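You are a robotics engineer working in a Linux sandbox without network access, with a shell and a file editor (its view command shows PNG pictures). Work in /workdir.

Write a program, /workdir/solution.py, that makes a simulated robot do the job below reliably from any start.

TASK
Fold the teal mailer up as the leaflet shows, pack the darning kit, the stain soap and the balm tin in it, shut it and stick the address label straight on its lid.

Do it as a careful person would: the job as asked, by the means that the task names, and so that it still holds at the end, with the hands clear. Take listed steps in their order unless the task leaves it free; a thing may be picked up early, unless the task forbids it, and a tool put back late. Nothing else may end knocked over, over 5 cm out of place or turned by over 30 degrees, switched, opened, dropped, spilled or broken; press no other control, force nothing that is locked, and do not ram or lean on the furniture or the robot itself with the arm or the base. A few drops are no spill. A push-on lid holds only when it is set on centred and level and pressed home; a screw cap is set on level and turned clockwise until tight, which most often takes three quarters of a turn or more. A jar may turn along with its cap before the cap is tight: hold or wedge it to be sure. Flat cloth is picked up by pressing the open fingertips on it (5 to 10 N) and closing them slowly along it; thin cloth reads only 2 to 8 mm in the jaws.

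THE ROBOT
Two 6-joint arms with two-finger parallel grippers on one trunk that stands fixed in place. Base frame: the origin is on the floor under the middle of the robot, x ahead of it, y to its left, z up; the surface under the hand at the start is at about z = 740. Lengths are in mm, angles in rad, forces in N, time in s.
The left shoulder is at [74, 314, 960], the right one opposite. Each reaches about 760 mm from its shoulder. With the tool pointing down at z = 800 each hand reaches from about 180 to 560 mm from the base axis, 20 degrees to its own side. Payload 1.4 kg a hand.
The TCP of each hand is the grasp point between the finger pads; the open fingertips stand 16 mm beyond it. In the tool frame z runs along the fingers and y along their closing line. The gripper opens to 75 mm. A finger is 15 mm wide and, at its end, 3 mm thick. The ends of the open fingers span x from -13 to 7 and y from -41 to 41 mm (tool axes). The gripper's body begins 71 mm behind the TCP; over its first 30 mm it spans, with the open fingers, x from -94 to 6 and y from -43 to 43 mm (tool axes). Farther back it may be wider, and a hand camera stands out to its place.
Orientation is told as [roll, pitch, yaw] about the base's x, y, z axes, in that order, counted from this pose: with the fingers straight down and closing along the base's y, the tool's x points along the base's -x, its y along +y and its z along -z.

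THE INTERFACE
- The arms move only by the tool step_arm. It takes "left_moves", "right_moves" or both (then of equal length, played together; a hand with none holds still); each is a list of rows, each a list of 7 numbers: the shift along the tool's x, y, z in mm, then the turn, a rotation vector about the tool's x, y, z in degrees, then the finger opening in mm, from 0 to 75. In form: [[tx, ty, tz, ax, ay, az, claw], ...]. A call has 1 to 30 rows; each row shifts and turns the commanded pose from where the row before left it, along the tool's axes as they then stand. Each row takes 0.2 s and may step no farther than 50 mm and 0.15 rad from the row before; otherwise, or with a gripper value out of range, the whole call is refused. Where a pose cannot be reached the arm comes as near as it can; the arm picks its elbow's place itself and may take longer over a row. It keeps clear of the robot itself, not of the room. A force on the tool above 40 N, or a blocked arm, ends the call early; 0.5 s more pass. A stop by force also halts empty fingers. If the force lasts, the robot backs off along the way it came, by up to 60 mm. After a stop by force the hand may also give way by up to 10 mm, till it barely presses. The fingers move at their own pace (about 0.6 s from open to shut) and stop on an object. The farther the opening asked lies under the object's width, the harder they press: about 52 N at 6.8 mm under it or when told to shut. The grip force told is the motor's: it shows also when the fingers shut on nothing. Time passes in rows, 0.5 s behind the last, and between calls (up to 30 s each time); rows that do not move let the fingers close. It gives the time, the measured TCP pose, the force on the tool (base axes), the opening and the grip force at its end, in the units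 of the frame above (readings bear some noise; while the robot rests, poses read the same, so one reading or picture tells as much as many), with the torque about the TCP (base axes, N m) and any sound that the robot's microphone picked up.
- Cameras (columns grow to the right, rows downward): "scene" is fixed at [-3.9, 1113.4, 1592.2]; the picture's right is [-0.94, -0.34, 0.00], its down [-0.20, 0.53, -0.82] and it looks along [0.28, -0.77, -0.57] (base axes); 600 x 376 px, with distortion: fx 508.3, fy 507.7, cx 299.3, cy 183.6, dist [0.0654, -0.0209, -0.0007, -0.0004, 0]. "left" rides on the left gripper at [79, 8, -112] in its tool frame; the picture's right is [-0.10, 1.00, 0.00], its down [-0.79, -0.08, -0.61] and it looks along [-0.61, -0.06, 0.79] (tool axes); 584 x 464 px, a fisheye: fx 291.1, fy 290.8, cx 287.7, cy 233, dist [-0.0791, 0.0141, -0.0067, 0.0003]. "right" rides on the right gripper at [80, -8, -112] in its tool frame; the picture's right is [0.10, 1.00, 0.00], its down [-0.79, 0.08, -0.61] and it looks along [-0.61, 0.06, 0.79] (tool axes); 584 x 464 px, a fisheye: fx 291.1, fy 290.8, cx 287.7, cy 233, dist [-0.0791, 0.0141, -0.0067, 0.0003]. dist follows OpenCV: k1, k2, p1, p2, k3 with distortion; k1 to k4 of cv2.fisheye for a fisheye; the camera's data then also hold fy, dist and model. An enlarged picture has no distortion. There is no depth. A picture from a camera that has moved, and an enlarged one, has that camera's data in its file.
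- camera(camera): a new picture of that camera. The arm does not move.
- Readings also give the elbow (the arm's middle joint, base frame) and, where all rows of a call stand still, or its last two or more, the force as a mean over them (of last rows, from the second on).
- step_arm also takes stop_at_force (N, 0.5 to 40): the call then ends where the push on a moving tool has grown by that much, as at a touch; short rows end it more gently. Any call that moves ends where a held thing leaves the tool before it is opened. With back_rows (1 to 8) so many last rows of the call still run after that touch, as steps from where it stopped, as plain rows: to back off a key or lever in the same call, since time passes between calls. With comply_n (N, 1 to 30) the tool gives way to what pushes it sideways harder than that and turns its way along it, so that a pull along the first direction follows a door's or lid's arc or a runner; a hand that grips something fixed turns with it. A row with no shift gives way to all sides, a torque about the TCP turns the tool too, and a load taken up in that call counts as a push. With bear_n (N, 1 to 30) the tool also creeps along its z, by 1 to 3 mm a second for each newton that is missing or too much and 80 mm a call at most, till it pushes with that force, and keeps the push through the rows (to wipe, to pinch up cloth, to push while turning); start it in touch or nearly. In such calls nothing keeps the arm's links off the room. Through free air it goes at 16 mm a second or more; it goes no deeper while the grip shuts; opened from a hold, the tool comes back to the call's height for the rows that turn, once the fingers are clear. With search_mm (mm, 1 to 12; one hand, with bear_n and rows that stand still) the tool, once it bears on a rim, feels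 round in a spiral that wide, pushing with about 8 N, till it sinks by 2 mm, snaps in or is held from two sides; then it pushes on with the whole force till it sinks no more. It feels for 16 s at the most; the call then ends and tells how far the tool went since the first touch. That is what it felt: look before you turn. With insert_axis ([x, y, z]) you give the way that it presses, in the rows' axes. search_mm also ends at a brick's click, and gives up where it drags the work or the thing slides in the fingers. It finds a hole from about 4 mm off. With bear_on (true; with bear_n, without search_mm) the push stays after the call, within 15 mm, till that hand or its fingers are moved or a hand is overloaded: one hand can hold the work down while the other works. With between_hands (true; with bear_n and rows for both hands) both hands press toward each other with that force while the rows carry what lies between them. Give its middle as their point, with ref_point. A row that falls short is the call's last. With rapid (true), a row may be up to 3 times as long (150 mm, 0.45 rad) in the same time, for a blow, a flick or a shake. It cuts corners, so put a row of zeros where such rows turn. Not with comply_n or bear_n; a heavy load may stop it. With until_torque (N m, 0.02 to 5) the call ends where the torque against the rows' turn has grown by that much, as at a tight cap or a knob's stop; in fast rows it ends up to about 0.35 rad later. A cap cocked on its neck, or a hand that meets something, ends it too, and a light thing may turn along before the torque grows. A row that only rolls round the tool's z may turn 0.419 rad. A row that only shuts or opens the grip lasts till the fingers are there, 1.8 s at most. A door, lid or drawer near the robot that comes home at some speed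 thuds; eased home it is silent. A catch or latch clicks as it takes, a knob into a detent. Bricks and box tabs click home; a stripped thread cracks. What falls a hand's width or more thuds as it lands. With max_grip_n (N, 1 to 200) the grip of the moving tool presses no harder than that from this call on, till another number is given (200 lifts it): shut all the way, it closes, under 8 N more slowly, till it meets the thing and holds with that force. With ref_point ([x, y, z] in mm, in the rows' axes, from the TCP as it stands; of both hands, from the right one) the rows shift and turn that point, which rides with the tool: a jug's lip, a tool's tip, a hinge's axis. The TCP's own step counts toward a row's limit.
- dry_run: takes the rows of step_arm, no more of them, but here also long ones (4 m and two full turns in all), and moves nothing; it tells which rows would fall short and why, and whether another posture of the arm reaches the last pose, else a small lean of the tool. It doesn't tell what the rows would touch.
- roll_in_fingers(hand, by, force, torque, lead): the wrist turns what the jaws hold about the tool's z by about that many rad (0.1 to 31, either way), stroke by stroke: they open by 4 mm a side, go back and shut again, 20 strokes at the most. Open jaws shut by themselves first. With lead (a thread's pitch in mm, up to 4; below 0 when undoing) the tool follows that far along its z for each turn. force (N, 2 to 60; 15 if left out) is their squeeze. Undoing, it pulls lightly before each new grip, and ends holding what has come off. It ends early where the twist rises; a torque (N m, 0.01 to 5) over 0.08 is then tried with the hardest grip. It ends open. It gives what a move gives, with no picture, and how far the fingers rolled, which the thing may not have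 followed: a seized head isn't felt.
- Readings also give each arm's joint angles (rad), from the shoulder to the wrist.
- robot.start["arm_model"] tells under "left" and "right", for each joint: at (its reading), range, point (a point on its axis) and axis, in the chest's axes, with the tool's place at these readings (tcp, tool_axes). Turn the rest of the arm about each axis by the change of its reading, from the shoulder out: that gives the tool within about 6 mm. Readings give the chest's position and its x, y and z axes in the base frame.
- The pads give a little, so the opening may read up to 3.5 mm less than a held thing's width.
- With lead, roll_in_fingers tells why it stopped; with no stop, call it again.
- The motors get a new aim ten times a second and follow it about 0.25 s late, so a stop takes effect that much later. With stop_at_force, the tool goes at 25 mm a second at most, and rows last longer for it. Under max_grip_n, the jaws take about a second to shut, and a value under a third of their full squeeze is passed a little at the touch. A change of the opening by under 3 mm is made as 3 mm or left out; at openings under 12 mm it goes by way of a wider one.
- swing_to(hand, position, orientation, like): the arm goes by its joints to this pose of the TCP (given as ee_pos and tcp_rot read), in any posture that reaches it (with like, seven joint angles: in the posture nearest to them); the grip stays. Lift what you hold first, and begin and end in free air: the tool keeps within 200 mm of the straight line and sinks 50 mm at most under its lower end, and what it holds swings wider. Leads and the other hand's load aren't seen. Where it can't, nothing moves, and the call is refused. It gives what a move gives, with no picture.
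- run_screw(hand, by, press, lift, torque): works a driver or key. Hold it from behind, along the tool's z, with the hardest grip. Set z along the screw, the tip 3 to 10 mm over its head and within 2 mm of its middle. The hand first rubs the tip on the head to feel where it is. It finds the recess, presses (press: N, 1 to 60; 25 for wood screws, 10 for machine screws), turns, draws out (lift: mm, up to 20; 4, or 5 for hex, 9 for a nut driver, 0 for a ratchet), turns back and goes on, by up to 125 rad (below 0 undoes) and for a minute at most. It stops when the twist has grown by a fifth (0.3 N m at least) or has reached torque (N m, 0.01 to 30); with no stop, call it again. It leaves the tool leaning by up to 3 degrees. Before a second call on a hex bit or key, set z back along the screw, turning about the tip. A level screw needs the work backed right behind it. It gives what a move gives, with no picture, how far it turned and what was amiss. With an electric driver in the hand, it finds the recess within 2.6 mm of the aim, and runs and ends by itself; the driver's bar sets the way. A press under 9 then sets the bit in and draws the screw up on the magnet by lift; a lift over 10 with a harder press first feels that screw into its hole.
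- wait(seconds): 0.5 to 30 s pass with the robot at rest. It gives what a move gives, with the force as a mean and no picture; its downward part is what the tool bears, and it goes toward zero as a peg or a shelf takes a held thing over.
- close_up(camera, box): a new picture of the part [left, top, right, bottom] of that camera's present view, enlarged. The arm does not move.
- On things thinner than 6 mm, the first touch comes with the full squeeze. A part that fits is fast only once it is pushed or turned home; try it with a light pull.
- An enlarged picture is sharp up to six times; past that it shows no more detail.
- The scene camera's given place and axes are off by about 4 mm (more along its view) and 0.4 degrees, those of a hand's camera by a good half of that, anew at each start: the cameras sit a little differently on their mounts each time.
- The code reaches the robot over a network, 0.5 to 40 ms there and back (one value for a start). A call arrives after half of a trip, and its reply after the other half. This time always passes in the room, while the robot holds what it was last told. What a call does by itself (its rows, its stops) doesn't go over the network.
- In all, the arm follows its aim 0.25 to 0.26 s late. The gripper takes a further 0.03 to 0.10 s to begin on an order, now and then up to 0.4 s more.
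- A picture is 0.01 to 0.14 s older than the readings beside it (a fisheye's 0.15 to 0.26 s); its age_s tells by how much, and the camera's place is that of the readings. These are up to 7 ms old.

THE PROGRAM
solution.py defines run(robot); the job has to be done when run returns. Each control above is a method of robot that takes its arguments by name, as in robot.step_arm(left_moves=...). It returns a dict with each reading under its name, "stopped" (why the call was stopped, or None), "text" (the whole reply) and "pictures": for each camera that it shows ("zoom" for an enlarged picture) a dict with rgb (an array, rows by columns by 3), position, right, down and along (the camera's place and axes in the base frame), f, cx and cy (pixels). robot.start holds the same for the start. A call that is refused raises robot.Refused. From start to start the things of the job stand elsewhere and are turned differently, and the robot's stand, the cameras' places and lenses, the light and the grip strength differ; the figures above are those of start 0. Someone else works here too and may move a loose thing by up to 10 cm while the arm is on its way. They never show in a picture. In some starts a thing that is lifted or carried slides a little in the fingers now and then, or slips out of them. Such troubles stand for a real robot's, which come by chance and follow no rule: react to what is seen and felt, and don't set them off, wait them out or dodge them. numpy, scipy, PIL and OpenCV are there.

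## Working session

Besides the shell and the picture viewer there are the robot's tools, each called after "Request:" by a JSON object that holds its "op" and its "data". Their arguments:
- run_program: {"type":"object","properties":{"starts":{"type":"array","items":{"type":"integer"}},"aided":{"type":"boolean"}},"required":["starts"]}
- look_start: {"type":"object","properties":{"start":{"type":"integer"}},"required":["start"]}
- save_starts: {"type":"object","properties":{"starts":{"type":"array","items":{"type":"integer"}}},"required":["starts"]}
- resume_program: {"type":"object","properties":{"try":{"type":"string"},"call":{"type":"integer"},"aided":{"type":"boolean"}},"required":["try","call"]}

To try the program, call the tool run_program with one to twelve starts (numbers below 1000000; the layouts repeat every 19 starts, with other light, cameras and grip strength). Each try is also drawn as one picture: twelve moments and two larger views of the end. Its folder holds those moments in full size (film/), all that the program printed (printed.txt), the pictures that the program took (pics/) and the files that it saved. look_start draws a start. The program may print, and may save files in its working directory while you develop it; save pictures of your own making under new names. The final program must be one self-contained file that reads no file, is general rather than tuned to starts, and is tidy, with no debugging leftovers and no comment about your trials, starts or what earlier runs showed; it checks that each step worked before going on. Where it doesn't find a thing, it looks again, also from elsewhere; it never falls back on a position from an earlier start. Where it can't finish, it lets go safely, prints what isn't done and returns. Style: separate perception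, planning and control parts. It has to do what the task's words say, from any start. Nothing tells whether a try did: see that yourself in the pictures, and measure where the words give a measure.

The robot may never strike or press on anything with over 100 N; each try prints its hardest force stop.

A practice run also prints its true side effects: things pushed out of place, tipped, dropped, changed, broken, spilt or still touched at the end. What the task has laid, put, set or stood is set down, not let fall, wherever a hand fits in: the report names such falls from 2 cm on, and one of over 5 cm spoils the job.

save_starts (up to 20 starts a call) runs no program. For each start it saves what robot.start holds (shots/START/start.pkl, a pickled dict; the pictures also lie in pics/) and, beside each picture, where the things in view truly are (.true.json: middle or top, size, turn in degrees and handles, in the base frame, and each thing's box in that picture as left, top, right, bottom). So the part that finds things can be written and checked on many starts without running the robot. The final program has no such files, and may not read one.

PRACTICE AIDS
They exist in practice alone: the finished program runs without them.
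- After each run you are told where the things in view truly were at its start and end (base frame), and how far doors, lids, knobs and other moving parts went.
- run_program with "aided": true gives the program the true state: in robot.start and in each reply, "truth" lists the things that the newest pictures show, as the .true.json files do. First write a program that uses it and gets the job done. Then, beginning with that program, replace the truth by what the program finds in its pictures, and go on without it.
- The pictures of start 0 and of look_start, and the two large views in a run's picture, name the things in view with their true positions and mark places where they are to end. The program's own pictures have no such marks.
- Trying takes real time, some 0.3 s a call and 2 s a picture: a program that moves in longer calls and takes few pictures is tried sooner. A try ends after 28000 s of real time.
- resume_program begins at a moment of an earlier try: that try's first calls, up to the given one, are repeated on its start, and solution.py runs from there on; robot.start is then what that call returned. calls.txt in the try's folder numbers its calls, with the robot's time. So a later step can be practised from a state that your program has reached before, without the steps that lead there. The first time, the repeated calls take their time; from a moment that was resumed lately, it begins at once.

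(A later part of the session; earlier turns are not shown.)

```bash
cd /workdir && cat dev.py hooks.py logs.sh; ls runs 2>/dev/null | tail -5; ls -d */ | head -30
```

```text
# DEVELOPMENT HARNESS
import os, sys, pickle, time as _time, traceback, builtins
np.set_printoptions(precision=1, suppress=True, linewidth=220)
_log = open('log.txt', 'w')
def say(*a): builtins.print(*a, file=_log, flush=True)
SHORT = {'front wall': 'front', 'back wall': 'back', 'tuck flap': 'tuck'}
def _short(n):
    n = n[12:]; n = SHORT.get(n, n)
    return n.replace(' lid wing', ' wing').replace(' wall top', ' top').replace(' wall', '')
def _abbr(n): return {'front': 'F', 'back': 'B', 'lid': 'L', 'tuck': 'T'}.get(n) or ''.join(w[0] for w in n.split())
def _fs(f): return ' '.join('%s%.0f' % (_abbr(k), v) for k, v in f.items() if abs(v) > 1.5)
def _key(r): return '%.1f_%.0f_%.0f' % (r['time_s'], sum(r['left_ee_pos']), sum(r['right_ee_pos']))
class Spy:
    def __init__(s, robot):
        s.robot, s.start, s.truth, s.all, s.calls, s.key, s.kcall, s.G = robot, dict(robot.start), [], {}, 0, None, 0, np.eye(4)
        s.Refused = getattr(robot, 'Refused', Exception); s.note(robot.start); s.now = robot.start['time_s']
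    def note(s, r):
        if r.get('truth'):
            s.truth = r['truth']; s.all.update({t['name']: t for t in r['truth']})
        s.now = r.get('time_s', 0) or getattr(s, 'now', 0)
    def __getattr__(s, name):
        def call(**k):
            r = getattr(s.robot, name)(**k); s.calls += 1; s.note(r)
            if name == 'step_arm':
                s.key, s.kcall, s.last = _key(r), s.calls, r
                bad = [l for l in r['text'].split('\n') if 'out of reach' in l]
                if r['stopped'] or bad: say('   STOP call', s.calls, (r['stopped'] or '')[:150], [b[:200] for b in bad], _where())
                for l in r['text'].split('\n'):
                    if l.startswith('heard'): say('   ', l, _where())
            return r
        return call
    def thing(s, name):
        t = s.all.get(name)
        return t and s.G @ pose((*t['centre'][:2], t['centre'][2] - t['size'][2] / 2), rot(EZ, t['yaw'] + (90 if name in ('teal mailer', 'address label') else 0)))
    def folds(s): return {_short(t['name']): t['now'] for t in s.truth if 'now' in t and t['name'].startswith('teal')}
    def brief(s):
        T = s.thing('teal mailer'); f = s.folds()
        return '' if T is None else 'TRUE %.0f,%.0f,%.0f t%g %s' % (T[0, 3], T[1, 3], heading(T), s.all['teal mailer']['tilt'], _fs({k: f[k] for k in PANELS if k in f}))
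def _where(): return '<'.join('%s:%d' % (f.name, f.lineno) for f in traceback.extract_stack()[::-1] if f.name not in ('_where', 'call', 'send', 'play', 'move', 'go', 'swing', 'run', '<module>', 'wrapped', 'attempt'))[:70]
def _err(T, U, period=360): return 'none' if T is None or U is None else '%s %.0f' % ((inv(U) @ T)[:3, 3], wrap(heading(T) - heading(U), period))
def _save(job, spy, index):
    state = dict(index=index, G=spy.G, all=spy.all, calls=spy.kcall, start={k: v for k, v in spy.first.items() if k != 'truth'},
                 arms={h: {k: v for k, v in vars(a).items() if k != 'chain'} for h, a in job.mover.arms.items()},
                 eyes=(job.eyes.mount, job.eyes.scene_error, job.eyes.table), mailer=(job.room.mailer.T, job.room.mailer.folds),
                 room={k: v for k, v in vars(job.room).items() if k != 'mailer'},
                 job={k: v for k, v in vars(job).items() if k not in ('mover', 'eyes', 'room')})
    os.makedirs('/tmp/states', exist_ok=True); pickle.dump(state, open('/tmp/states/' + spy.key, 'wb')); pickle.dump(state, open('state%02d.pkl' % index, 'wb'))
def _load(spy):
    want = np.array(_key(spy.start).split('_'), float)
    near = [f for f in os.listdir('/tmp/states') if (np.abs(np.array(f.split('_'), float) - want) <= (.25, 1, 1)).all()]
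    return pickle.load(open(max(('/tmp/states/' + f for f in near), key=os.path.getmtime), 'rb'))
def restore(spy, s):
    spy.start, spy.G, spy.all, spy.calls = s['start'], s['G'], s['all'] | spy.all, s['calls']; job = Job(spy)
    for h, v in s['arms'].items(): vars(job.mover[h]).update(v)
    job.eyes.mount, job.eyes.scene_error, job.eyes.table = s['eyes']
    vars(job.room).update(s['room']); job.room.mailer = Mailer(*s['mailer']); vars(job).update(s['job'])
    return job
def run(robot):
    global SPY
    SPY = spy = Spy(robot); first = 0
    if robot.start['time_s'] > 0:
        s = _load(spy); job = restore(spy, s); first = s['index']; job.mover.take(robot.start); spy.key, spy.kcall = _key(robot.start), spy.calls
    else: job = Job(spy)
    spy.first, spy.job = spy.start, job; t0 = _time.process_time()
    exec(open('/workdir/hooks.py').read(), globals())
    try:
        for i, step in list(enumerate(job.steps()))[first:LAST + 1]:
            name = getattr(step, '__name__', None) or step.func.__name__ + str(step.args)
            if i: _save(job, spy, i)
            say('== %d %s call %d t=%.0f' % (i, name, spy.kcall, spy.now), spy.brief())
            step(); after(job, spy, i)
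        if spy.key: _save(job, spy, i + 1)
        say('== END call %d t=%.0f cpu %.0f' % (spy.kcall, spy.now, _time.process_time() - t0), spy.brief())
    except Exception as e:
        say('FAIL', repr(e), [(f.name, f.lineno) for f in traceback.extract_tb(e.__traceback__)][1:], 'call', spy.calls, spy.brief())
        failed(job, spy)
LAST = 20
_cal = Eyes.calibrate
def _calibrate(s, sightings, blank):
    T, size = _cal(s, sightings, blank); U = SPY.thing('teal mailer')
    say('calib', len(sightings), 'worst', np.sort(size)[-3:], 'gauge', _err(T, U))
    if U is not None: SPY.G = T @ inv(U)
    return T, size
Eyes.calibrate = _calibrate
def _dump(v): return dict(name=v.name, rgb=v.rgb, pose=v.pose, clear=v.clear > .5, f=v.f, centre=v.centre, dist=v.dist, fisheye=v.fisheye)
_acc = Worker.accept; NFIT = [0]
def _accept(s, fit, spread):
    U = SPY.thing('teal mailer'); f = SPY.folds(); NFIT[0] += 1
    say('  fit%d c%d v%d sup %.2f n%d' % (NFIT[0], SPY.calls, len(fit.views), fit.support, fit.hits.sum()), 'err', _err(fit.mailer.T, U),
        ' '.join('%s%.0f~%.0f/%s' % (_abbr(k), fit.mailer.folds[k], d, '%.0f' % f[k] if k in f else '?') for k, d in zip(fit.loose, fit.doubt[6:])), _where()[8:44])
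    return _acc(s, fit, spread)
Worker.accept = _accept
_fm = fit_mailer; NFM = [0]
def fit_mailer(views, guess, spread, loose):
    fit = _fm(views, guess, spread, loose)
    if SPY.job.room.feeder is not None:
        NFM[0] += 1; pickle.dump(dict(views=[_dump(v) for v in views], guess=(guess.T, guess.folds), spread=spread, loose=loose, fit=(fit.mailer.T, fit.mailer.folds), truth=(SPY.thing('teal mailer'), SPY.folds())), open('look%03d.pkl' % SPY.calls, 'wb'))
        if fit.support < .8 or fit.doubt[[0, 1, 5]].max() > 1: say('   weak c%d v%d sup %.2f' % (SPY.calls, len(views), fit.support), fit.doubt[[0, 1, 5]])
    return fit
_li = Packer.look_at_item
def _look_at_item(s, name, view=None):
    d = _li(s, name, view); say('  item', name, 'moved %.0f' % d, 'err', _err(s.room.items[name], SPY.thing(name), 180)); return d
Packer.look_at_item = _look_at_item
_pi = Worker.pinch
def _pinch(s, hand, a, b):
    r = _pi(s, hand, a, b); say('  pinch', hand, s.mover[hand].width, r); return r
Worker.pinch = _pinch
def after(job, spy, i):
    r = job.room
    if i == 0: say('far %.0f' % (r.far - apply(r.mailer.T, (316, 0, 0))[0]), 'label', _err(r.label, spy.thing('address label')), *['| ' + _err(T, spy.thing(n), 180) for n, T in r.items.items()])
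    if i == 1: say('  places', *['%s %.0f,%.0f,%.0f' % (k, *T[:2, 3], heading(T)) for k, T in job.places.items()])
def failed(job, spy):
    job.eyes.close_up(apply(job.room.mailer.T, (0, 0, 60)), 260)
    for h in SIDE: job.eyes.take(h)
VERBOSE = open('/workdir/verbose.txt').read().split() if os.path.exists('/workdir/verbose.txt') else []
_mv = Mover.move
def _move(s, paths, *a, **k):
    try: _mv(s, paths, *a, **k)
    finally:
        names = [f.name for f in traceback.extract_stack()]
        if any(v in names for v in VERBOSE):
            U = SPY.thing('teal mailer'); U = inv(SPY.job.room.mailer.T if U is None else U); line = [f.lineno for f in traceback.extract_stack() if f.name in VERBOSE][-1]
            say('    @%d c%d' % (line, SPY.calls), *['%s tip%s lag%s a%.0f w%.1f' % (h[0], np.round(apply(U @ s[h].pose, (0, 0, 16))), np.round(apply(U @ s[h].pose, (0, 0, 16)) - apply(U @ s[h].aim, (0, 0, 16))), gap(s[h].pose, s[h].aim)[1], s[h].width) for h in paths], SPY.brief()[5:])
Mover.move = _move
if os.path.exists('/tmp/x.py'): exec(open('/tmp/x.py').read())
if SPY.job.places:
    for _k, _s in STAGES.items(): SPY.job.places.setdefault(_k, lying(*_s.nominal))
_fsol = fit_solid
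def fit_solid(views, name, T, *a, **k):
    R, m = _fsol(views, name, T, *a, **k)
    pickle.dump(dict(views=[dict(_dump(v), table=v.table) for v in views], name=name, T=T, a=a, k=k, fit=(R, m), truth=SPY.all.get('address label' if name == 'label' else name), G=SPY.G), open('solid%03d.pkl' % SPY.calls, 'wb'))
    if name == 'label' and SPY.job.places and m > 2: say('  label c%d misfit %.1f' % (SPY.calls, m), None if R is None else (np.round((inv(T) @ R)[:3, 3], 1), np.degrees(rotvec((inv(T) @ R)[:3, :3])), np.round(R[:3, 3]), round(heading(R), 1)), 'true', [(apply(SPY.G, t['centre']).round(), t['yaw'] + 90 + round(heading(SPY.G), 1), t['tilt']) for t in [SPY.all.get('address label')] if t], _where()[:40])
    return R, m

_fol = fit_on_lid
def fit_on_lid(view, lid, corners, T, spread):
    R, m = _fol(view, lid, corners, T, spread); t = SPY.all.get('address label')
    pickle.dump(dict(view=_dump(view), lid=lid, corners=corners, T=T, spread=spread, truth=t, G=SPY.G, box=SPY.thing('teal mailer')), open('lid%03d.pkl' % SPY.calls, 'wb'))
    say('  label c%d onlid misfit %.1f' % (SPY.calls, m), None if R is None else (np.round((inv(T) @ R)[:3, 3], 1), np.degrees(rotvec((inv(T) @ R)[:3, :3]))), 'eye', apply(inv(lid), view.pose[:3, 3]).round(),
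        'true in box', apply(inv(SPY.thing('teal mailer')) @ SPY.G, t['centre']).round(), t['yaw'] - SPY.all['teal mailer']['yaw'], t['tilt'])
    return R, m
#!/bin/bash
# logs.sh N [grep pattern]: logs of the newest N runs
cd /workdir; for d in $(ls -d runs/*/ | sort -V | tail -${1:-1}); do echo "#### $d"; grep -E "${2:-.}" $d/log.txt | cut -c1-${3:-250}; done
111_start7
111_start8
111_start9
112_start10
113_start3
exp/
old/
pics/
runs/
shots/
src/
start0/
v/
```

```bash
cd /workdir && cut -c1-220 runs/111_start8/log.txt | sed -n '/== 5/,$p' | head -70; cat src/mailer.py
```

```text
== 5 raise_front_wall call 123 t=251 TRUE 404,3,29 t0 B103 lbe-44 lw3
   weak c126 v1 sup 0.93 [0.7 1.  0.3]
  fit7 c128 v2 sup 0.90 n341 err [-2.   3.5  0.7] -1 B80~1/76 L-6~2/-3 lbe-33~2/-32 rbe-38~2/? 14<inspect:1933<raise_front_wall:211
  pinch right 2.5 True
   STOP call 133 stopped in row 11 (left hand): the held thing left the tool; the commanded pose is now the measured one [] _move:42<raise_front_wall:2127<_run_code:88<_run_module_as_main:203
   STOP call 135 stopped in row 3 (left hand): the held thing left the tool; the commanded pose is now the measured one [] _move:42<raise_front_wall:2128<_run_code:88<_run_module_as_main:203
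== 6 fold_ears('left',) call 139 t=290 TRUE 426,9,-6 t0 F84 B94 rbe-32
  fit8 c141 v1 sup 0.96 n288 err [-0.1 -1.   0.7] -1 F87~3/84 B95~1/94 L-2~2/-0 lbe-35~3/? 14<inspect:1933<inspect_held:2147<in
  fit9 c146 v1 sup 0.97 n293 err [-0.4 -1.3  2. ] 0 F87~3/82 B95~1/93 L-3~2/? lbe-35~3/? 14<inspect:1933<inspect_held:2151<in
  fit10 c153 v1 sup 0.97 n280 err [1.8 1.1 1.1] 1 F87~3/82 B94~1/93 L-2~1/? lfe82~25/94 14<inspect:1933<inspect_held:2147<in
  fit11 c160 v1 sup 0.94 n247 err [ 4.3  2.2 -0.5] 1 F85~2/82 B91~1/? L-3~1/? lbe82~25/89 14<inspect:1933<inspect_held:2147<in
== 7 raise_flap('left',) call 159 t=344 TRUE 411,8,-7 t0 F82 lfe94 lbe89 lw-8
  fit12 c169 v1 sup 0.96 n279 err [ 0.7 -1.  -0.3] -0 F85~3/83 B90~1/90 L-1~1/? lo41~1/? lt2~3/1 li1~3/1 14<inspect:1933<inspect_held:2147<in
== 8 roll_wall('left',) call 168 t=362 TRUE 405,6,-7 t0 F83 B90 lw-8 rbe-32
== 9 lock_wall('left',) call 172 t=375 TRUE 405,6,-7 t0 F83 lfe90 lbe90 lw-8 lo90 lt68 li112
    @2214 c174 l tip[-16.  95.  33.] lag[ 3. -3.  3.] a1 w20.5 405,6,-7 t0 F83 B90 lfe89 lbe90 lw-8 lo89 lt67 li98
   STOP call 175 stopped in row 1 (left hand): the held thing left the tool; the commanded pose is now the measured one [] _move:42<lock_wall:2215<_run_code:88<_run_module_as_main:203
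    @2215 c176 l tip[-17. 100.  32.] lag[2. 2. 2.] a1 w8.6 405,7,-7 t0 F83 B90 lfe90 lbe90 lw-8 lo90 lt69 li111
    @2216 c177 l tip[-18. 100.  32.] lag[ 0.  2. 13.] a1 w9.0 405,7,-7 t0 F83 B90 lfe90 lbe90 lw-8 lo90 lt69 li111
    @2214 c178 l tip[-23.  95.  23.] lag[-4. -2. -6.] a1 w20.2 405,7,-7 t0 F83 B90 lfe90 lbe90 lo89 lt65 li103
    @2215 c179 l tip[-23.  99.  23.] lag[-4.  2. -7.] a1 w9.0 405,7,-7 t0 F83 lfe90 lbe90 lw-8 lo90 lt67 li113
    @2216 c180 l tip[-25. 100.  13.] lag[-6.  2. -6.] a1 w9.4 405,7,-7 t0 F83 B90 lfe90 lbe90 lo90 lt68 li112
    @2217 c181 l tip[-23.  98.  12.] lag[ 1. -1.  0.] a1 w30.6 405,7,-7 t0 F83 B90 lfe90 lbe90 lo89 lt65 li103
    @2218 c182 l tip[-2. 92. 83.] lag[ 2. -1.  4.] a1 w0.0 405,7,-7 t0 F83 lfe89 lbe89 lw-8 lo52 lt44 li67
    @2220 c183 l tip[-5. 91. 74.] lag[-1. -2.  4.] a1 w0.0 405,7,-7 t0 F83 lfe94 lbe89 lw-8 lo54 lt46 li71
    @2220 c184 l tip[-5. 89. 73.] lag[-1. -5.  2.] a1 w0.0 405,7,-7 t0 F83 lfe99 lbe89 lw-8 lo57 lt46 li71
    @2220 c185 l tip[-7. 85. 70.] lag[-3. -8. -1.] a2 w0.0 405,7,-7 t0 F84 lfe109 lbe89 lw-8 lo62 lt42 li74
    @2221 c186 l tip[-5. 90. 95.] lag[-2. -4. -4.] a1 w0.0 405,7,-7 t0 F83 lfe94 lbe89 lw-8 lo52 lt42 li67
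    @2224 c187 l tip[-17. 116.  57.] lag[ 1. 19. 26.] a5 w36.7 405,7,-7 t0 F83 lfe72 lbe89 lw-8 lo27 lt58 li64
   STOP call 188 stopped in row 4 (left hand): the held thing left the tool; the commanded pose is now the measured one [] _move:42<lock_wall:2214<_run_code:88<_run_module_as_main:203
    @2214 c189 l tip[-16. 101.  34.] lag[3. 3. 3.] a1 w20.2 405,7,-7 t0 F82 lfe94 lbe95 lw-8 lo19 lt64 li97
    @2215 c190 l tip[-16.  98.  34.] lag[3. 1. 3.] a1 w2.5 405,7,-7 t0 F82 B90 lfe90 lbe90 lw-8 lo15 lt63 li98
    @2216 c191 l tip[-14.  99.  22.] lag[5. 2. 4.] a1 w2.9 405,7,-7 t0 F86 B90 lfe90 lbe90 lw-8 lo15 lt65 li104
    @2214 c192 l tip[-12.  90.  29.] lag[-2. -5. -1.] a1 w20.2 401,10,-4 t0 F82 B89 lfe92 lbe92 lw-8 lo17 lt62 li100
    @2215 c193 l tip[-10.  96.  28.] lag[-1. -0. -1.] a0 w2.5 401,10,-4 t0 F82 B89 lfe94 lbe89 lw-8 lo16 lt56 li91
    @2216 c194 l tip[-9. 97. 22.] lag[-0.  0.  4.] a1 w2.9 400,9,-4 t0 F86 B90 lfe94 lbe89 lw-8 lo18 lt46 li74
    @2217 c195 l tip[-10.  95.  21.] lag[ 1. -1. -0.] a0 w29.9 400,9,-5 t0 F82 B90 lfe94 lbe89 lw-8 lo15 lt41 li65
    @2218 c196 l tip[ 5. 89. 81.] lag[ 1. -3.  3.] a0 w0.0 400,9,-5 t0 F82 lfe94 lbe89 lw-8 lo26 lt39 li61
    @2220 c197 l tip[-4. 94. 61.] lag[-9.  2. -8.] a2 w0.0 400,9,-5 t0 F82 B90 lfe94 lbe89 lw-8 lo26 lt39 li61
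    @2220 c198 l tip[-7. 98. 55.] lag[-11.   6. -16.] a3 w0.0 400,9,-5 t0 F83 B90 lfe88 lbe89 lw-8 lo21 lt39 li63
    @2220 c199 l tip[-27. 119.  22.] lag[-39.  28. -48.] a11 w0.0 396,10,-3 t0 F83 lfe33 lbe88 lw-8 lt35 li64
    @2221 c200 l tip[10. 92. 96.] lag[-2.  1. -4.] a0 w0.0 396,10,-3 t0 F83 lfe62 lbe88 lw-8 lo15 lt35 li63
    @2224 c201 l tip[-2. 94. 33.] lag[ 1. -2.  2.] a1 w35.6 396,10,-3 t0 F83 B89 lfe62 lbe88 lw-8 lo15 lt35 li63
    @2214 c202 l tip[-3. 95. 30.] lag[-0. -1.  0.] a0 w20.5 396,10,-3 t0 F83 B89 lfe62 lbe88 lw-8 lo15 lt35 li63
    @2215 c203 l tip[-6. 96. 30.] lag[-1. -1. -0.] a0 w0.0 397,9,-4 t0 F83 B90 lfe62 lbe94 lw-8 lo15 lt35 li63
    @2216 c204 l tip[-23. 102.   5.] lag[-17.   6. -14.] a4 w0.0 397,9,-4 t0 F82 B90 lfe39 lbe89 lo9 lt35 li63
    @2214 c205 l tip[-10.  95.  27.] lag[-4. -2. -4.] a1 w19.8 397,9,-4 t0 F82 B90 lfe58 lbe89 lw-8 lo15 lt35 li63
    @2215 c206 l tip[-9. 95. 28.] lag[-4. -2. -3.] a1 w0.0 397,9,-4 t0 F82 B90 lfe62 lbe89 lw-8 lo15 lt35 li63
    @2216 c207 l tip[-24. 101.   4.] lag[-18.   4. -14.] a4 w0.0 397,9,-4 t0 F82 B90 lfe41 lbe89 lo10 lt35 li63
    @2217 c208 l tip[-21.  94.   6.] lag[ 2. -7.  1.] a1 w29.9 397,9,-4 t0 F82 B90 lfe35 lbe89 lo8 lt35 li63
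    @2218 c209 l tip[ 9. 90. 83.] lag[-0. -2.  3.] a1 w0.0 397,9,-4 t0 F82 lfe61 lbe89 lw-8 lo15 lt35 li63
    @2220 c210 l tip[-0. 94. 62.] lag[-9.  2. -8.] a2 w0.0 397,9,-4 t0 F82 B90 lfe61 lbe89 lw-8 lo15 lt35 li63
    @2220 c211 l tip[-21. 107.  40.] lag[-30.  15. -30.] a8 w0.0 397,9,-4 t0 F82 lfe61 lbe89 lw-8 lo11 lt35 li63
    @2220 c212 l tip[-28. 119.  23.] lag[-41.  28. -47.] a12 w0.0 395,10,-3 t0 F83 lfe34 lbe89 lw-8 lt36 li63
    @2221 c213 l tip[12. 91. 97.] lag[-1.  0. -3.] a0 w0.0 395,10,-3 t0 F83 lfe59 lbe89 lw-8 lo14 lt36 li62
    @2224 c214 l tip[-5. 95. 35.] lag[-0. -3.  4.] a1 w36.0 396,8,-4 t0 F83 B89 lfe60 lbe88 lw-8 lo14 lt36 li62
    @2214 c215 l tip[-5. 95. 32.] lag[-0. -3.  3.] a0 w20.2 396,8,-4 t0 F83 B89 lfe60 lbe88 lw-8 lo14 lt36 li62
    @2215 c216 l tip[-5. 95. 32.] lag[-1. -2.  2.] a0 w0.0 396,8,-4 t0 F83 B89 lfe60 lbe89 lw-8 lo14 lt36 li62
    @2216 c217 l tip[-23. 103.   5.] lag[-18.   5. -14.] a4 w0.0 396,8,-4 t0 F82 B89 lfe40 lbe89 lo9 lt36 li62
    @2214 c218 l tip[-7. 95. 26.] lag[-3. -3. -4.] a1 w19.8 396,8,-4 t0 F82 B89 lfe59 lbe89 lw-8 lo13 lt36 li62
    @2215 c219 l tip[-8. 95. 27.] lag[-3. -3. -4.] a1 w0.0 396,8,-4 t0 F82 B89 lfe59 lbe89 lw-8 lo13 lt36 li62
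    @2216 c220 l tip[-24. 103.   5.] lag[-20.   5. -14.] a4 w0.0 396,8,-4 t0 F82 B89 lfe38 lbe89 lo9 lt36 li62
    @2217 c221 l tip[-22.  99.   6.] lag[ 2. -4.  2.] a1 w29.9 396,8,-4 t0 F82 B89 lfe32 lbe89 lo6 lt36 li62
    @2218 c222 l tip[11. 91. 84.] lag[ 0. -2.  4.] a0 w0.0 396,8,-4 t0 F82 lfe58 lbe89 lw-8 lo13 lt36 li62
    @2220 c223 l tip[ 1. 96. 63.] lag[-10.   3.  -8.] a2 w0.0 396,8,-4 t0 F82 B89 lfe58 lbe89 lw-8 lo13 lt36 li62
    @2220 c224 l tip[-20. 108.  40.] lag[-30.  15. -31.] a8 w0.0 396,8,-4 t0 F82 lfe58 lbe89 lw-8 lo10 lt36 li62
    @2220 c225 l tip[-43. 124.  20.] lag[-53.  31. -51.] a14 w0.0 396,8,-4 t0 F82 lfe2 lbe89 lw-8 lt31 li57
    @2221 c226 l tip[ 8. 92. 97.] lag[-2. -1. -3.] a0 w0.0 396,8,-4 t0 F82 lfe26 lbe89 lw-8 lo6 lt33 li57
FAIL Trouble('the tabs of the left wall do not click in') [('lock_wall', 2226)] call 226 TRUE 396,8,-4 t0 F82 lfe26 lbe89 lw-8 lo6 lt33 li57
import numpy as np
from geom import *

CARD = 3.0


def both_halves(half):
    return half + [(x, -y) for x, y in half[::-1]]


def cut_pattern():
    """The blank's panels: name -> (parent, point on the crease, its axis, outline).

    The mailer's frame lies under the middle of its base, x toward the lid and y to the left.
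    """
    ear = [(65.5, 100), (66, 155), (70, 159), (113, 159), (127, 133), (129, 100)]
    wing = [(134, 92), (138, 107), (150, 123), (170, 139.5), (186, 149.5), (227, 150), (248, 92)]
    panels = {
        'base': (None, (0, 0), EY, both_halves([(-64, 103), (64, 103)])),
        'front': ('base', (-64, 0), EY, both_halves([(-121, 0.1), (-124, 7), (-131, 10), (-131, 100), (-64, 100)])),
        'back': ('base', (64, 0), -EY, both_halves([(64, 100), (132.5, 100)])),
        'lid': ('back', (132.5, 0), -EY, both_halves([(132.5, 92), (255, 92)])),
        'tuck': ('lid', (255, 0), -EY, both_halves([(255, 87), (296, 87), (310, 81), (316, 67)])),
    }
    for side, s in SIDE.items():
        for name, parent, y, outline in (
                ('front ear', 'front', 100, [(-x, y) for x, y in ear]),
                ('back ear', 'back', 100, ear),
                ('wing', 'lid', 92, wing),
                ('outer', 'base', 103, [(-64, 103), (-64, 171), (64, 171), (64, 103)]),
                ('top', side + ' outer', 171, [(-62, 171), (-62, 178), (62, 178), (62, 171)]),
                ('inner', side + ' top', 178, [(-60, 178), (-58, 242.6), (58, 242.6), (60, 178)])):
            panels[f'{side} {name}'] = (parent, (0, s * y), s * EX, [(x, s * y) for x, y in outline])
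    return {name: (parent, vec(*point, CARD / 2), axis, np.array([(*p, CARD / 2) for p in outline], float))
            for name, (parent, point, axis, outline) in panels.items()}


PANELS = cut_pattern()


def panel_pose(name, folds):
    """Where the folds (degrees, by panel) take a panel of the flat blank."""
    parent, point, axis, _ = PANELS[name]
    if parent is None:
        return np.eye(4)
    return panel_pose(parent, folds) @ hinge(point, axis, folds.get(name, 0.0))


class Mailer:
    """The mailer's pose and the angles of its folds."""

    def __init__(self, T, folds=None):
        self.T, self.folds = T, {name: 0.0 for name in PANELS} | (folds or {})

    def changed(self, T=None, folds=None):
        return Mailer(self.T if T is None else T, self.folds | (folds or {}))

    def poses(self):
        poses = {None: self.T}
        for name, (parent, point, axis, _) in PANELS.items():
            poses[name] = poses[parent] @ hinge(point, axis, self.folds[name])
        return np.array([poses[name] for name in PANELS])

    def blocks(self):
        """Each panel as a thin block: (pose of its middle, half sizes)."""
        blocks = []
        for T, (_, _, _, outline) in zip(self.poses(), PANELS.values()):
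            low, high = outline.min(0), outline.max(0)
            blocks.append((T @ pose((low + high) / 2), (high - low + (0, 0, CARD)) / 2))
        return blocks
```

```bash
cd /workdir && for d in runs/10[2-9]_* runs/11*; do echo "$d $(grep -E '^== (6|7|8|9|10) ' $d/log.txt | sed -E 's/.*TRUE [^ ]+ t[0-9.]+ //' | awk '{printf "%s %s | ", $1, $2}') $(grep -c 'held thing.*raise_front' $d/log.txt)"; done
```

```text
runs/102_start0  0
runs/102_start1 F86 B90 | F85 lfe93 | F87 B86 | F86 lfe90 | F88 lfe90 |  0
runs/102_start2 F88 B90 | F88 lfe90 | F88 B83 | F88 lfe90 | F88 lfe90 |  1
runs/102_start3  0
runs/103_start1  0
runs/104_start1  0
runs/105_start0 F85 B91 | F84 lfe95 | F86 B82 | F86 lfe90 | F87 lfe90 |  0
runs/105_start3  0
runs/105_start4  0
runs/105_start5  0
runs/105_start6 F86 B92 | F85 lfe92 | F86 B82 | F86 lfe90 | F87 lfe90 |  0
runs/105_start7 F87 B92 | F85 lfe92 | F87 B82 | F87 lfe90 | F88 lfe90 |  0
runs/106_start17  0
runs/106_start3  0
runs/106_start4 F88 B92 | F86 lfe92 | F87 B83 | F87 lfe90 | F88 lfe90 |  1
runs/106_start5  0
runs/106_start7 F87 B91 | F86 lfe90 | F87 B82 | F87 lfe90 |  1
runs/107_start7 F87 B82 | F87 lfe90 |  0
runs/108_start7 F87 B82 |  0
runs/109_start7 F86 lfe90 |  0
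runs/110_start7 F87 B91 | F86 lfe90 |  0
runs/111_start10 F86 B94 | F85 lfe92 | F88 B91 | F87 lfe90 | F87 lfe90 |  0
runs/111_start3 F88 B90 | F87 lfe91 | F88 B92 | F88 lfe90 | F88 lfe90 |  1
runs/111_start5 F84 B95 | F83 lfe96 | F86 B90 | F86 lfe90 | F87 lfe90 |  0
runs/111_start7 F87 B95 | F86 lfe91 | F86 B90 | F86 lfe90 | F87 lfe90 |  0
runs/111_start8 F84 B94 | F82 lfe94 | F83 B90 | F83 lfe90 |  2
runs/111_start9 F87 B90 | F85 lfe92 | F86 B87 | F86 lfe90 | F87 lfe90 |  1
runs/112_start10  0
runs/113_start3  0
```

```bash
cd /workdir && cat src/stages.py
```

```text
import numpy as np
from geom import *
from mailer import *
from body import *
from plans import *
from room import *

WALLS_UP = {'front': 88, 'back': 88, 'left back ear': -35, 'right back ear': -35}


def side_done(hand):
    return {f'{hand} {part}': 90 for part in ('front ear', 'back ear', 'outer', 'top', 'inner')}


BOX_UP = WALLS_UP | side_done('left') | side_done('right')


def postures_for(arm, ways):
    """The postures along ways, the motors' aims for them and the widest opening; None where one of them is too far."""
    ways = [w for w in ways if w.T is not None]
    postures = [arm.posture(w.T) for w in ways]
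    if any(q is None for q in postures):
        return None
    aims = [q + arm.lead(q, w.push) if w.push is not None and w.push.any() else q for q, w in zip(postures, ways)]
    return np.array(postures), np.array(aims), max(w.opening or 0 for w in ways)


def outline_balls(mailer):
    points = [apply(T, np.linspace(outline, np.roll(outline, -1, 0), 4)[:-1].reshape(-1, 3))
              for T, (_, _, _, outline) in zip(mailer.poses(), PANELS.values())]
    points = np.vstack(points)
    return np.c_[points, np.full(len(points), 4.0)][None]


class Stage:
    """A part of the job, as far as it matters for where the mailer has to lie.

    Each scene names the folds and the ways of one hand or both; two hands have equally many ways, or one has only one.
    Where room is short, the part may have another form that takes its place.
    """

    def __init__(self, nominal, *scenes, otherwise=None):
        self.nominal, self.otherwise = vec(*nominal), otherwise
        self.scenes = [(Mailer(np.eye(4), folds), ways) for folds, ways in scenes]
        self.shapes = [(outline_balls(mailer), mailer.blocks()[2:5]) for mailer, _ in self.scenes]

    def outline(self, T, index=0):
        balls = self.shapes[index][0]
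        return np.concatenate([apply(T, balls[..., :3]), balls[..., 3:]], -1)

    def balls(self, arms, T):
        """All that the arms and the mailer take up."""
        found = [self.outline(T, i) for i in range(len(self.scenes))]
        for hand, local in (part for _, ways in self.scenes for part in ways.items()):
            if postures := postures_for(arms[hand], placed(T, hand, local)):
                found.append(arm_balls(arms[hand], *postures[::2]))
        return np.vstack([balls.reshape(-1, 4) for balls in found])

    def room(self, arms, T, blocks, floor=-np.inf):
        """The least room (mm) that is left anywhere with the mailer at T; gives up early under floor."""
        least = np.inf
        for index, (_, ways) in enumerate(self.scenes):
            least = min(least, clear_of_blocks(self.outline(T, index), blocks)[0] - 6)
            lid, others = [(T @ B, half) for B, half in self.shapes[index][1]], None
            for hand, local in ways.items():
                arm, postures = arms[hand], postures_for(arms[hand], placed(T, hand, local))
                if postures is None:
                    return -300.0
                q, aims, opening = postures
                balls = arm_balls(arm, q, opening)
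                least = min(least, clear_of_robot(arm, aims, opening).min(), clear_of_blocks(balls, blocks).min() - 4,
                            clear_of_blocks(balls[:, HAND_BALLS:], lid).min() + 4)
                if others is not None:
                    least = min(least, clear_of_balls(balls, others).min() - 20)
                others = taken_up(arm, *postures) if len(q) == 1 else balls
            if least < floor:
                break
        return least if least > 10 or not self.otherwise else max(least, self.otherwise.room(arms, T, blocks, floor))

    def place(self, arms, blocks, start, allowed=None):
        """The pose near the nominal one that leaves enough room, also on the way there from start."""
        here = vec(*start[:2, 3], heading(start))
        room_here = clear_of_blocks(self.outline(start), blocks)[0]

        def merit(p, best=-np.inf):
            T = lying(*p)
            cost = 0.04 * np.linalg.norm((p - self.nominal) * (1, 1, 3))
            if allowed is not None and not allowed(T):
                return -np.inf
            swept = np.concatenate([self.outline(lying(*(here + s * (p - here)))) for s in (0.2, 0.4, 0.6, 0.8)])
            on_the_way = clear_of_blocks(swept, blocks).min() + max(0, 14 - room_here)
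            return min(self.room(arms, T, blocks, best + cost), on_the_way, 14) - cost

        random = np.random.default_rng(0)
        best = max((merit(p), i, p) for i, p in enumerate((self.nominal, here)))
        for k in range(0 if best[0] > 13 else 260):
            centre, width = (self.nominal, 1.0) if k < 90 else (best[2], 0.5 - 0.0017 * k)
            p = centre + random.normal(size=3) * (50, 60, 16) * width
            best = max(best, (merit(p, best[0]), k + 2, p))
        return lying(*best[2])


def flat(*groups):
    return [way for group in groups for way in group]


def scoop_scenes(pin):
    raising = [raise_lid_way(a) for a in (10, 35, 65, 80)] + [lid_way(82, 8)]
    return ({}, {'right': backstop_ways()[3:4], 'left': scoop_ways()}), ({}, {'right': pin_base_ways(pin)[3:], 'left': raising})


def side_scenes(hand, hold, folds):
    """The scenes in which a hand folds the ears and rolls the wall on its side, while the other one holds."""
    other = OTHER[hand]
    ears = flat(*ear_ways('front')[:2], *ear_ways('back')[:2])[::2]
    wall = flat(under_flap_ways(hand), *raise_flap_ways(), roll_ways()[::2], [wall_way(15, 20), wall_way(92), wall_top_way(70, 20)])
    return [(folds, {other: [hold], hand: ears}), (folds, {other: [hold], hand: wall}),
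            (folds, {other: [Way(tipped_for(hand) @ hold.T)]})]


def tipped_for(hand):
    """How the holding hand tips the mailer to lift this hand's flap, in the holding hand's mirrored frame."""
    return pose((8, 0, 46)) if hand == 'left' else hinge((0, 104.5, 0), EX, -12)


def holding(way, force):
    return Way(way.T, way.opening, (0, 0, -force))


def make_stages():
    wing_in, wing_twist, wing_out = wing_twist_ways()
    wing = flat(wing_in, wing_twist[1::2], wing_out[-1:], wing_fold_ways()[0][:1], wing_fold_ways()[1][1::2])
    knee = knee_ways(44, 42)
    packing = [Way(spot @ item_way(leans[0], z).T, 56) for spot, leans in PACKING.values() for z in (0, 80)]
    return {
        'drag': Stage((0, 0, 0), ({}, {hand: drag_ways()[::2] for hand in SIDE})),
        'scoop': Stage((332, 10, 13), *scoop_scenes(0), otherwise=Stage((332, 10, 13), *scoop_scenes(21))),
        'upright': Stage((415, 5, 14),
                         ({'back': 62}, {'left': [Way(pose((8, 0, 0)) @ lid_way(62, 4).T), lid_way(106, 8)]})),
        'back': Stage((425, 5, -20),
                      ({'back': 141, 'lid': 7}, {'left': [lid_way(141, 7), lid_way(154, 1)],
                                                 'right': [press_back_way(138, 50), press_back_way(154, force=30)]})),
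        'front': Stage((400, 10, 33),
                       ({'back': 88}, {'left': [lid_way(74, tilt=26)] * 2 + [lid_way(84, tilt=7), lid_way(88)],
                                       'right': [Way(rocked(26) @ front_way(0, 24, back=back).T, 75) for back in (70, 0)]
                                       + [Way(rocked(7) @ front_way(65).T), front_way(88)]}),
                       (WALLS_UP, {'right': [front_way(88)], 'left': wing_back_ways()[2::3]})),
        'left': Stage((400, 10, -6), *side_scenes('left', holding(front_way(90), 14), WALLS_UP)),
        'right': Stage((400, 62, 8), *side_scenes('right', holding(wall_hold_way(), 14), WALLS_UP | side_done('left'))),
        'pack': Stage((400, 100, -10), (BOX_UP, {'left': packing + [wall_hold_way(), wall_hold_way(100)]})),
        'tuck': Stage((428, 88, -10), (BOX_UP, {'left': [holding(wall_hold_way(), 22)], 'right': flat(*tuck_twist_ways())})),
        'shut': Stage((402, 0, 0),
                      (BOX_UP | {'tuck': 45}, {'left': [holding(wall_hold_way(), 18)], 'right': wing}),
                      (BOX_UP | {'tuck': 45}, {'right': [wing_way(3, 178, 0)], 'left': wing}),
                      (BOX_UP | {'tuck': 45, 'lid': 44}, {'right': [wing_way(44, 178, 0)], 'left': flat(*knee[:2])}),
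                      (BOX_UP | {'tuck': 114, 'lid': 44}, {'left': knee[2][:1], 'right': wing_release_ways(44)[2:]}),
                      (BOX_UP | {'tuck': 100, 'lid': 70}, {'left': knee[2][1:] + lid_down_ways()[2:3] + [press_lid_way(90)]})),
    }


STAGES = make_stages()


def can_drag(start, goal):
    """The fingertips in the back corners can only pull the blank toward its front."""
    corners = [(64, 160, 0), (64, -160, 0)]
    pull = (apply(start, corners) - apply(goal, corners)) @ unit(start[:3, 0] + goal[:3, 0])
    return np.allclose(start, goal, atol=0.01) or pull.min() > -3 and pull.max() > 5


def room_for(arms, hand, ways, blocks):
    """The least room (mm) that one hand has along ways, with the other one far off."""
    arm, postures = arms[hand], postures_for(arms[hand], ways)
    if postures is None:
        return -300.0
    q, aims, opening = postures
    return min(clear_of_robot(arm, aims, opening).min(), clear_of_blocks(arm_balls(arm, q, opening), blocks).min() + 2)


def best_drag(arms, hand, start, goal, blocks):
    """The room that a hand has to drag the blank, and its ways for that."""
    options = [(min(room_for(arms, hand, placed(start, hand, ways[:4]) + placed(goal, hand, ways[4:]), blocks), 10), ways)
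               for ways in map(drag_ways, (30, 55, 80))]
    return max(options, key=lambda option: option[0])


def best_grip(arms, name, T, leans, blocks):
    """The lean and yaw of the left hand that suit an item at T best, or None."""
    turns = range(0, 360, 15) if name == 'balm tin' else (0, 180, 14, -14, 166, 194)
    best = 0, None
    for rank, lean in enumerate(leans):
        for yaw in turns:
            ways = placed(T, 'left', [item_way(lean, z, ITEMS[name][1] + 22, yaw) for z in (0, 65)])
            room = room_for(arms, 'left', ways, blocks)
            merit = min(room, 20) + 20 - 2 * rank - (0 if name == 'balm tin' else abs(wrap(yaw, 180)) / 2)
            if room > 0 and merit > best[0]:
                best = merit, (lean, yaw)
    return best[1]


def best_label_grip(arms, room):
    """The right hand's grip on the label that leaves most room, both at the feeder and over the lid."""
    def merit(grip):
        pick = room_for(arms, 'right', placed(room.label, 'left', flat(*pick_label_ways(grip))), [TABLE_TOP])
        lay = room_for(arms, 'right', placed(room.mailer.T @ LABEL_ON_LID, 'left', flat(*lay_label_ways(grip))), room.fixed())
        return min(pick, lay, 20) - abs(grip[0] - 47) / 10 - abs(grip[1] + 10) / 10
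    grip = max(((pitch, turn, side) for pitch in (47, 55, 62) for turn in range(-30, 60, 10) for side in (-1, 1)), key=merit)
    if merit(grip) < -12:
        raise Trouble('the label is out of reach')
    return grip


def place_for_scoop(arms, blocks, start):
    def allowed(goal):
        return (np.allclose(start, goal, atol=0.01)
                or can_drag(start, goal) and all(best_drag(arms, hand, start, goal, blocks)[0] > 6 for hand in SIDE))
    stage = STAGES['scoop']
    goal = stage.place(arms, blocks, start, allowed)
    return goal if stage.room(arms, goal, blocks) > min(stage.room(arms, start, blocks) + 8, 10) else start


def plan_places(arms, room):
    """The mailer's pose for each stage, and balls round all that the work takes up."""
    T, places = room.mailer.T, {}
    busy = [STAGES['drag'].balls(arms, T)]
    for name, stage in STAGES.items():
        if name != 'drag':
            goal = place_for_scoop(arms, room.fixed(), T) if name == 'scoop' else stage.place(arms, room.fixed(), T)
            busy += [stage.balls(arms, goal)] + [stage.outline(blend(T, goal, s))[0] for s in (0, 0.25, 0.5, 0.75)]
            places[name] = T = goal
    return places, np.vstack(busy)


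def parking_spot(arms, room, name, lean, busy):
    """A spot on the bare table for an item that is held with this lean."""
    foot, best = arms['left'].chain.point[0], (-np.inf, None)
    busy, blocks = busy[busy[:, 2] - busy[:, 3] < TABLE + 60][None], room.fixed() + room.loose(name)
    for distance in range(280, 560, 30):
        for yaw in range(-12, 60, 5):
            T = lying(*(foot + distance * vec(cosd(yaw), sind(yaw), 0))[:2], yaw)
            footprint = apply(T, np.vstack([rectangle((size, size)) for size in (40, 100)]))
            if footprint[:, 0].min() < room.near or not is_bare(room.table, footprint):
                continue
            ways = placed(T, 'left', [item_way(a, 0, 75) for a in (lean, PACKING[name][1][0])])
            merit = min(clear_of_blocks(busy, [item_block(name, T)])[0] - 10, room_for(arms, 'left', ways, blocks),
                        clear_of_blocks(np.r_[T[:3, 3], 45][None, None], blocks)[0], 25)
            best = max(best, (merit - abs(distance - 420) / 40, T), key=lambda option: option[0])
    if best[1] is None:
        raise Trouble(f'there is no free spot for the {name}')
    return best[1]
```

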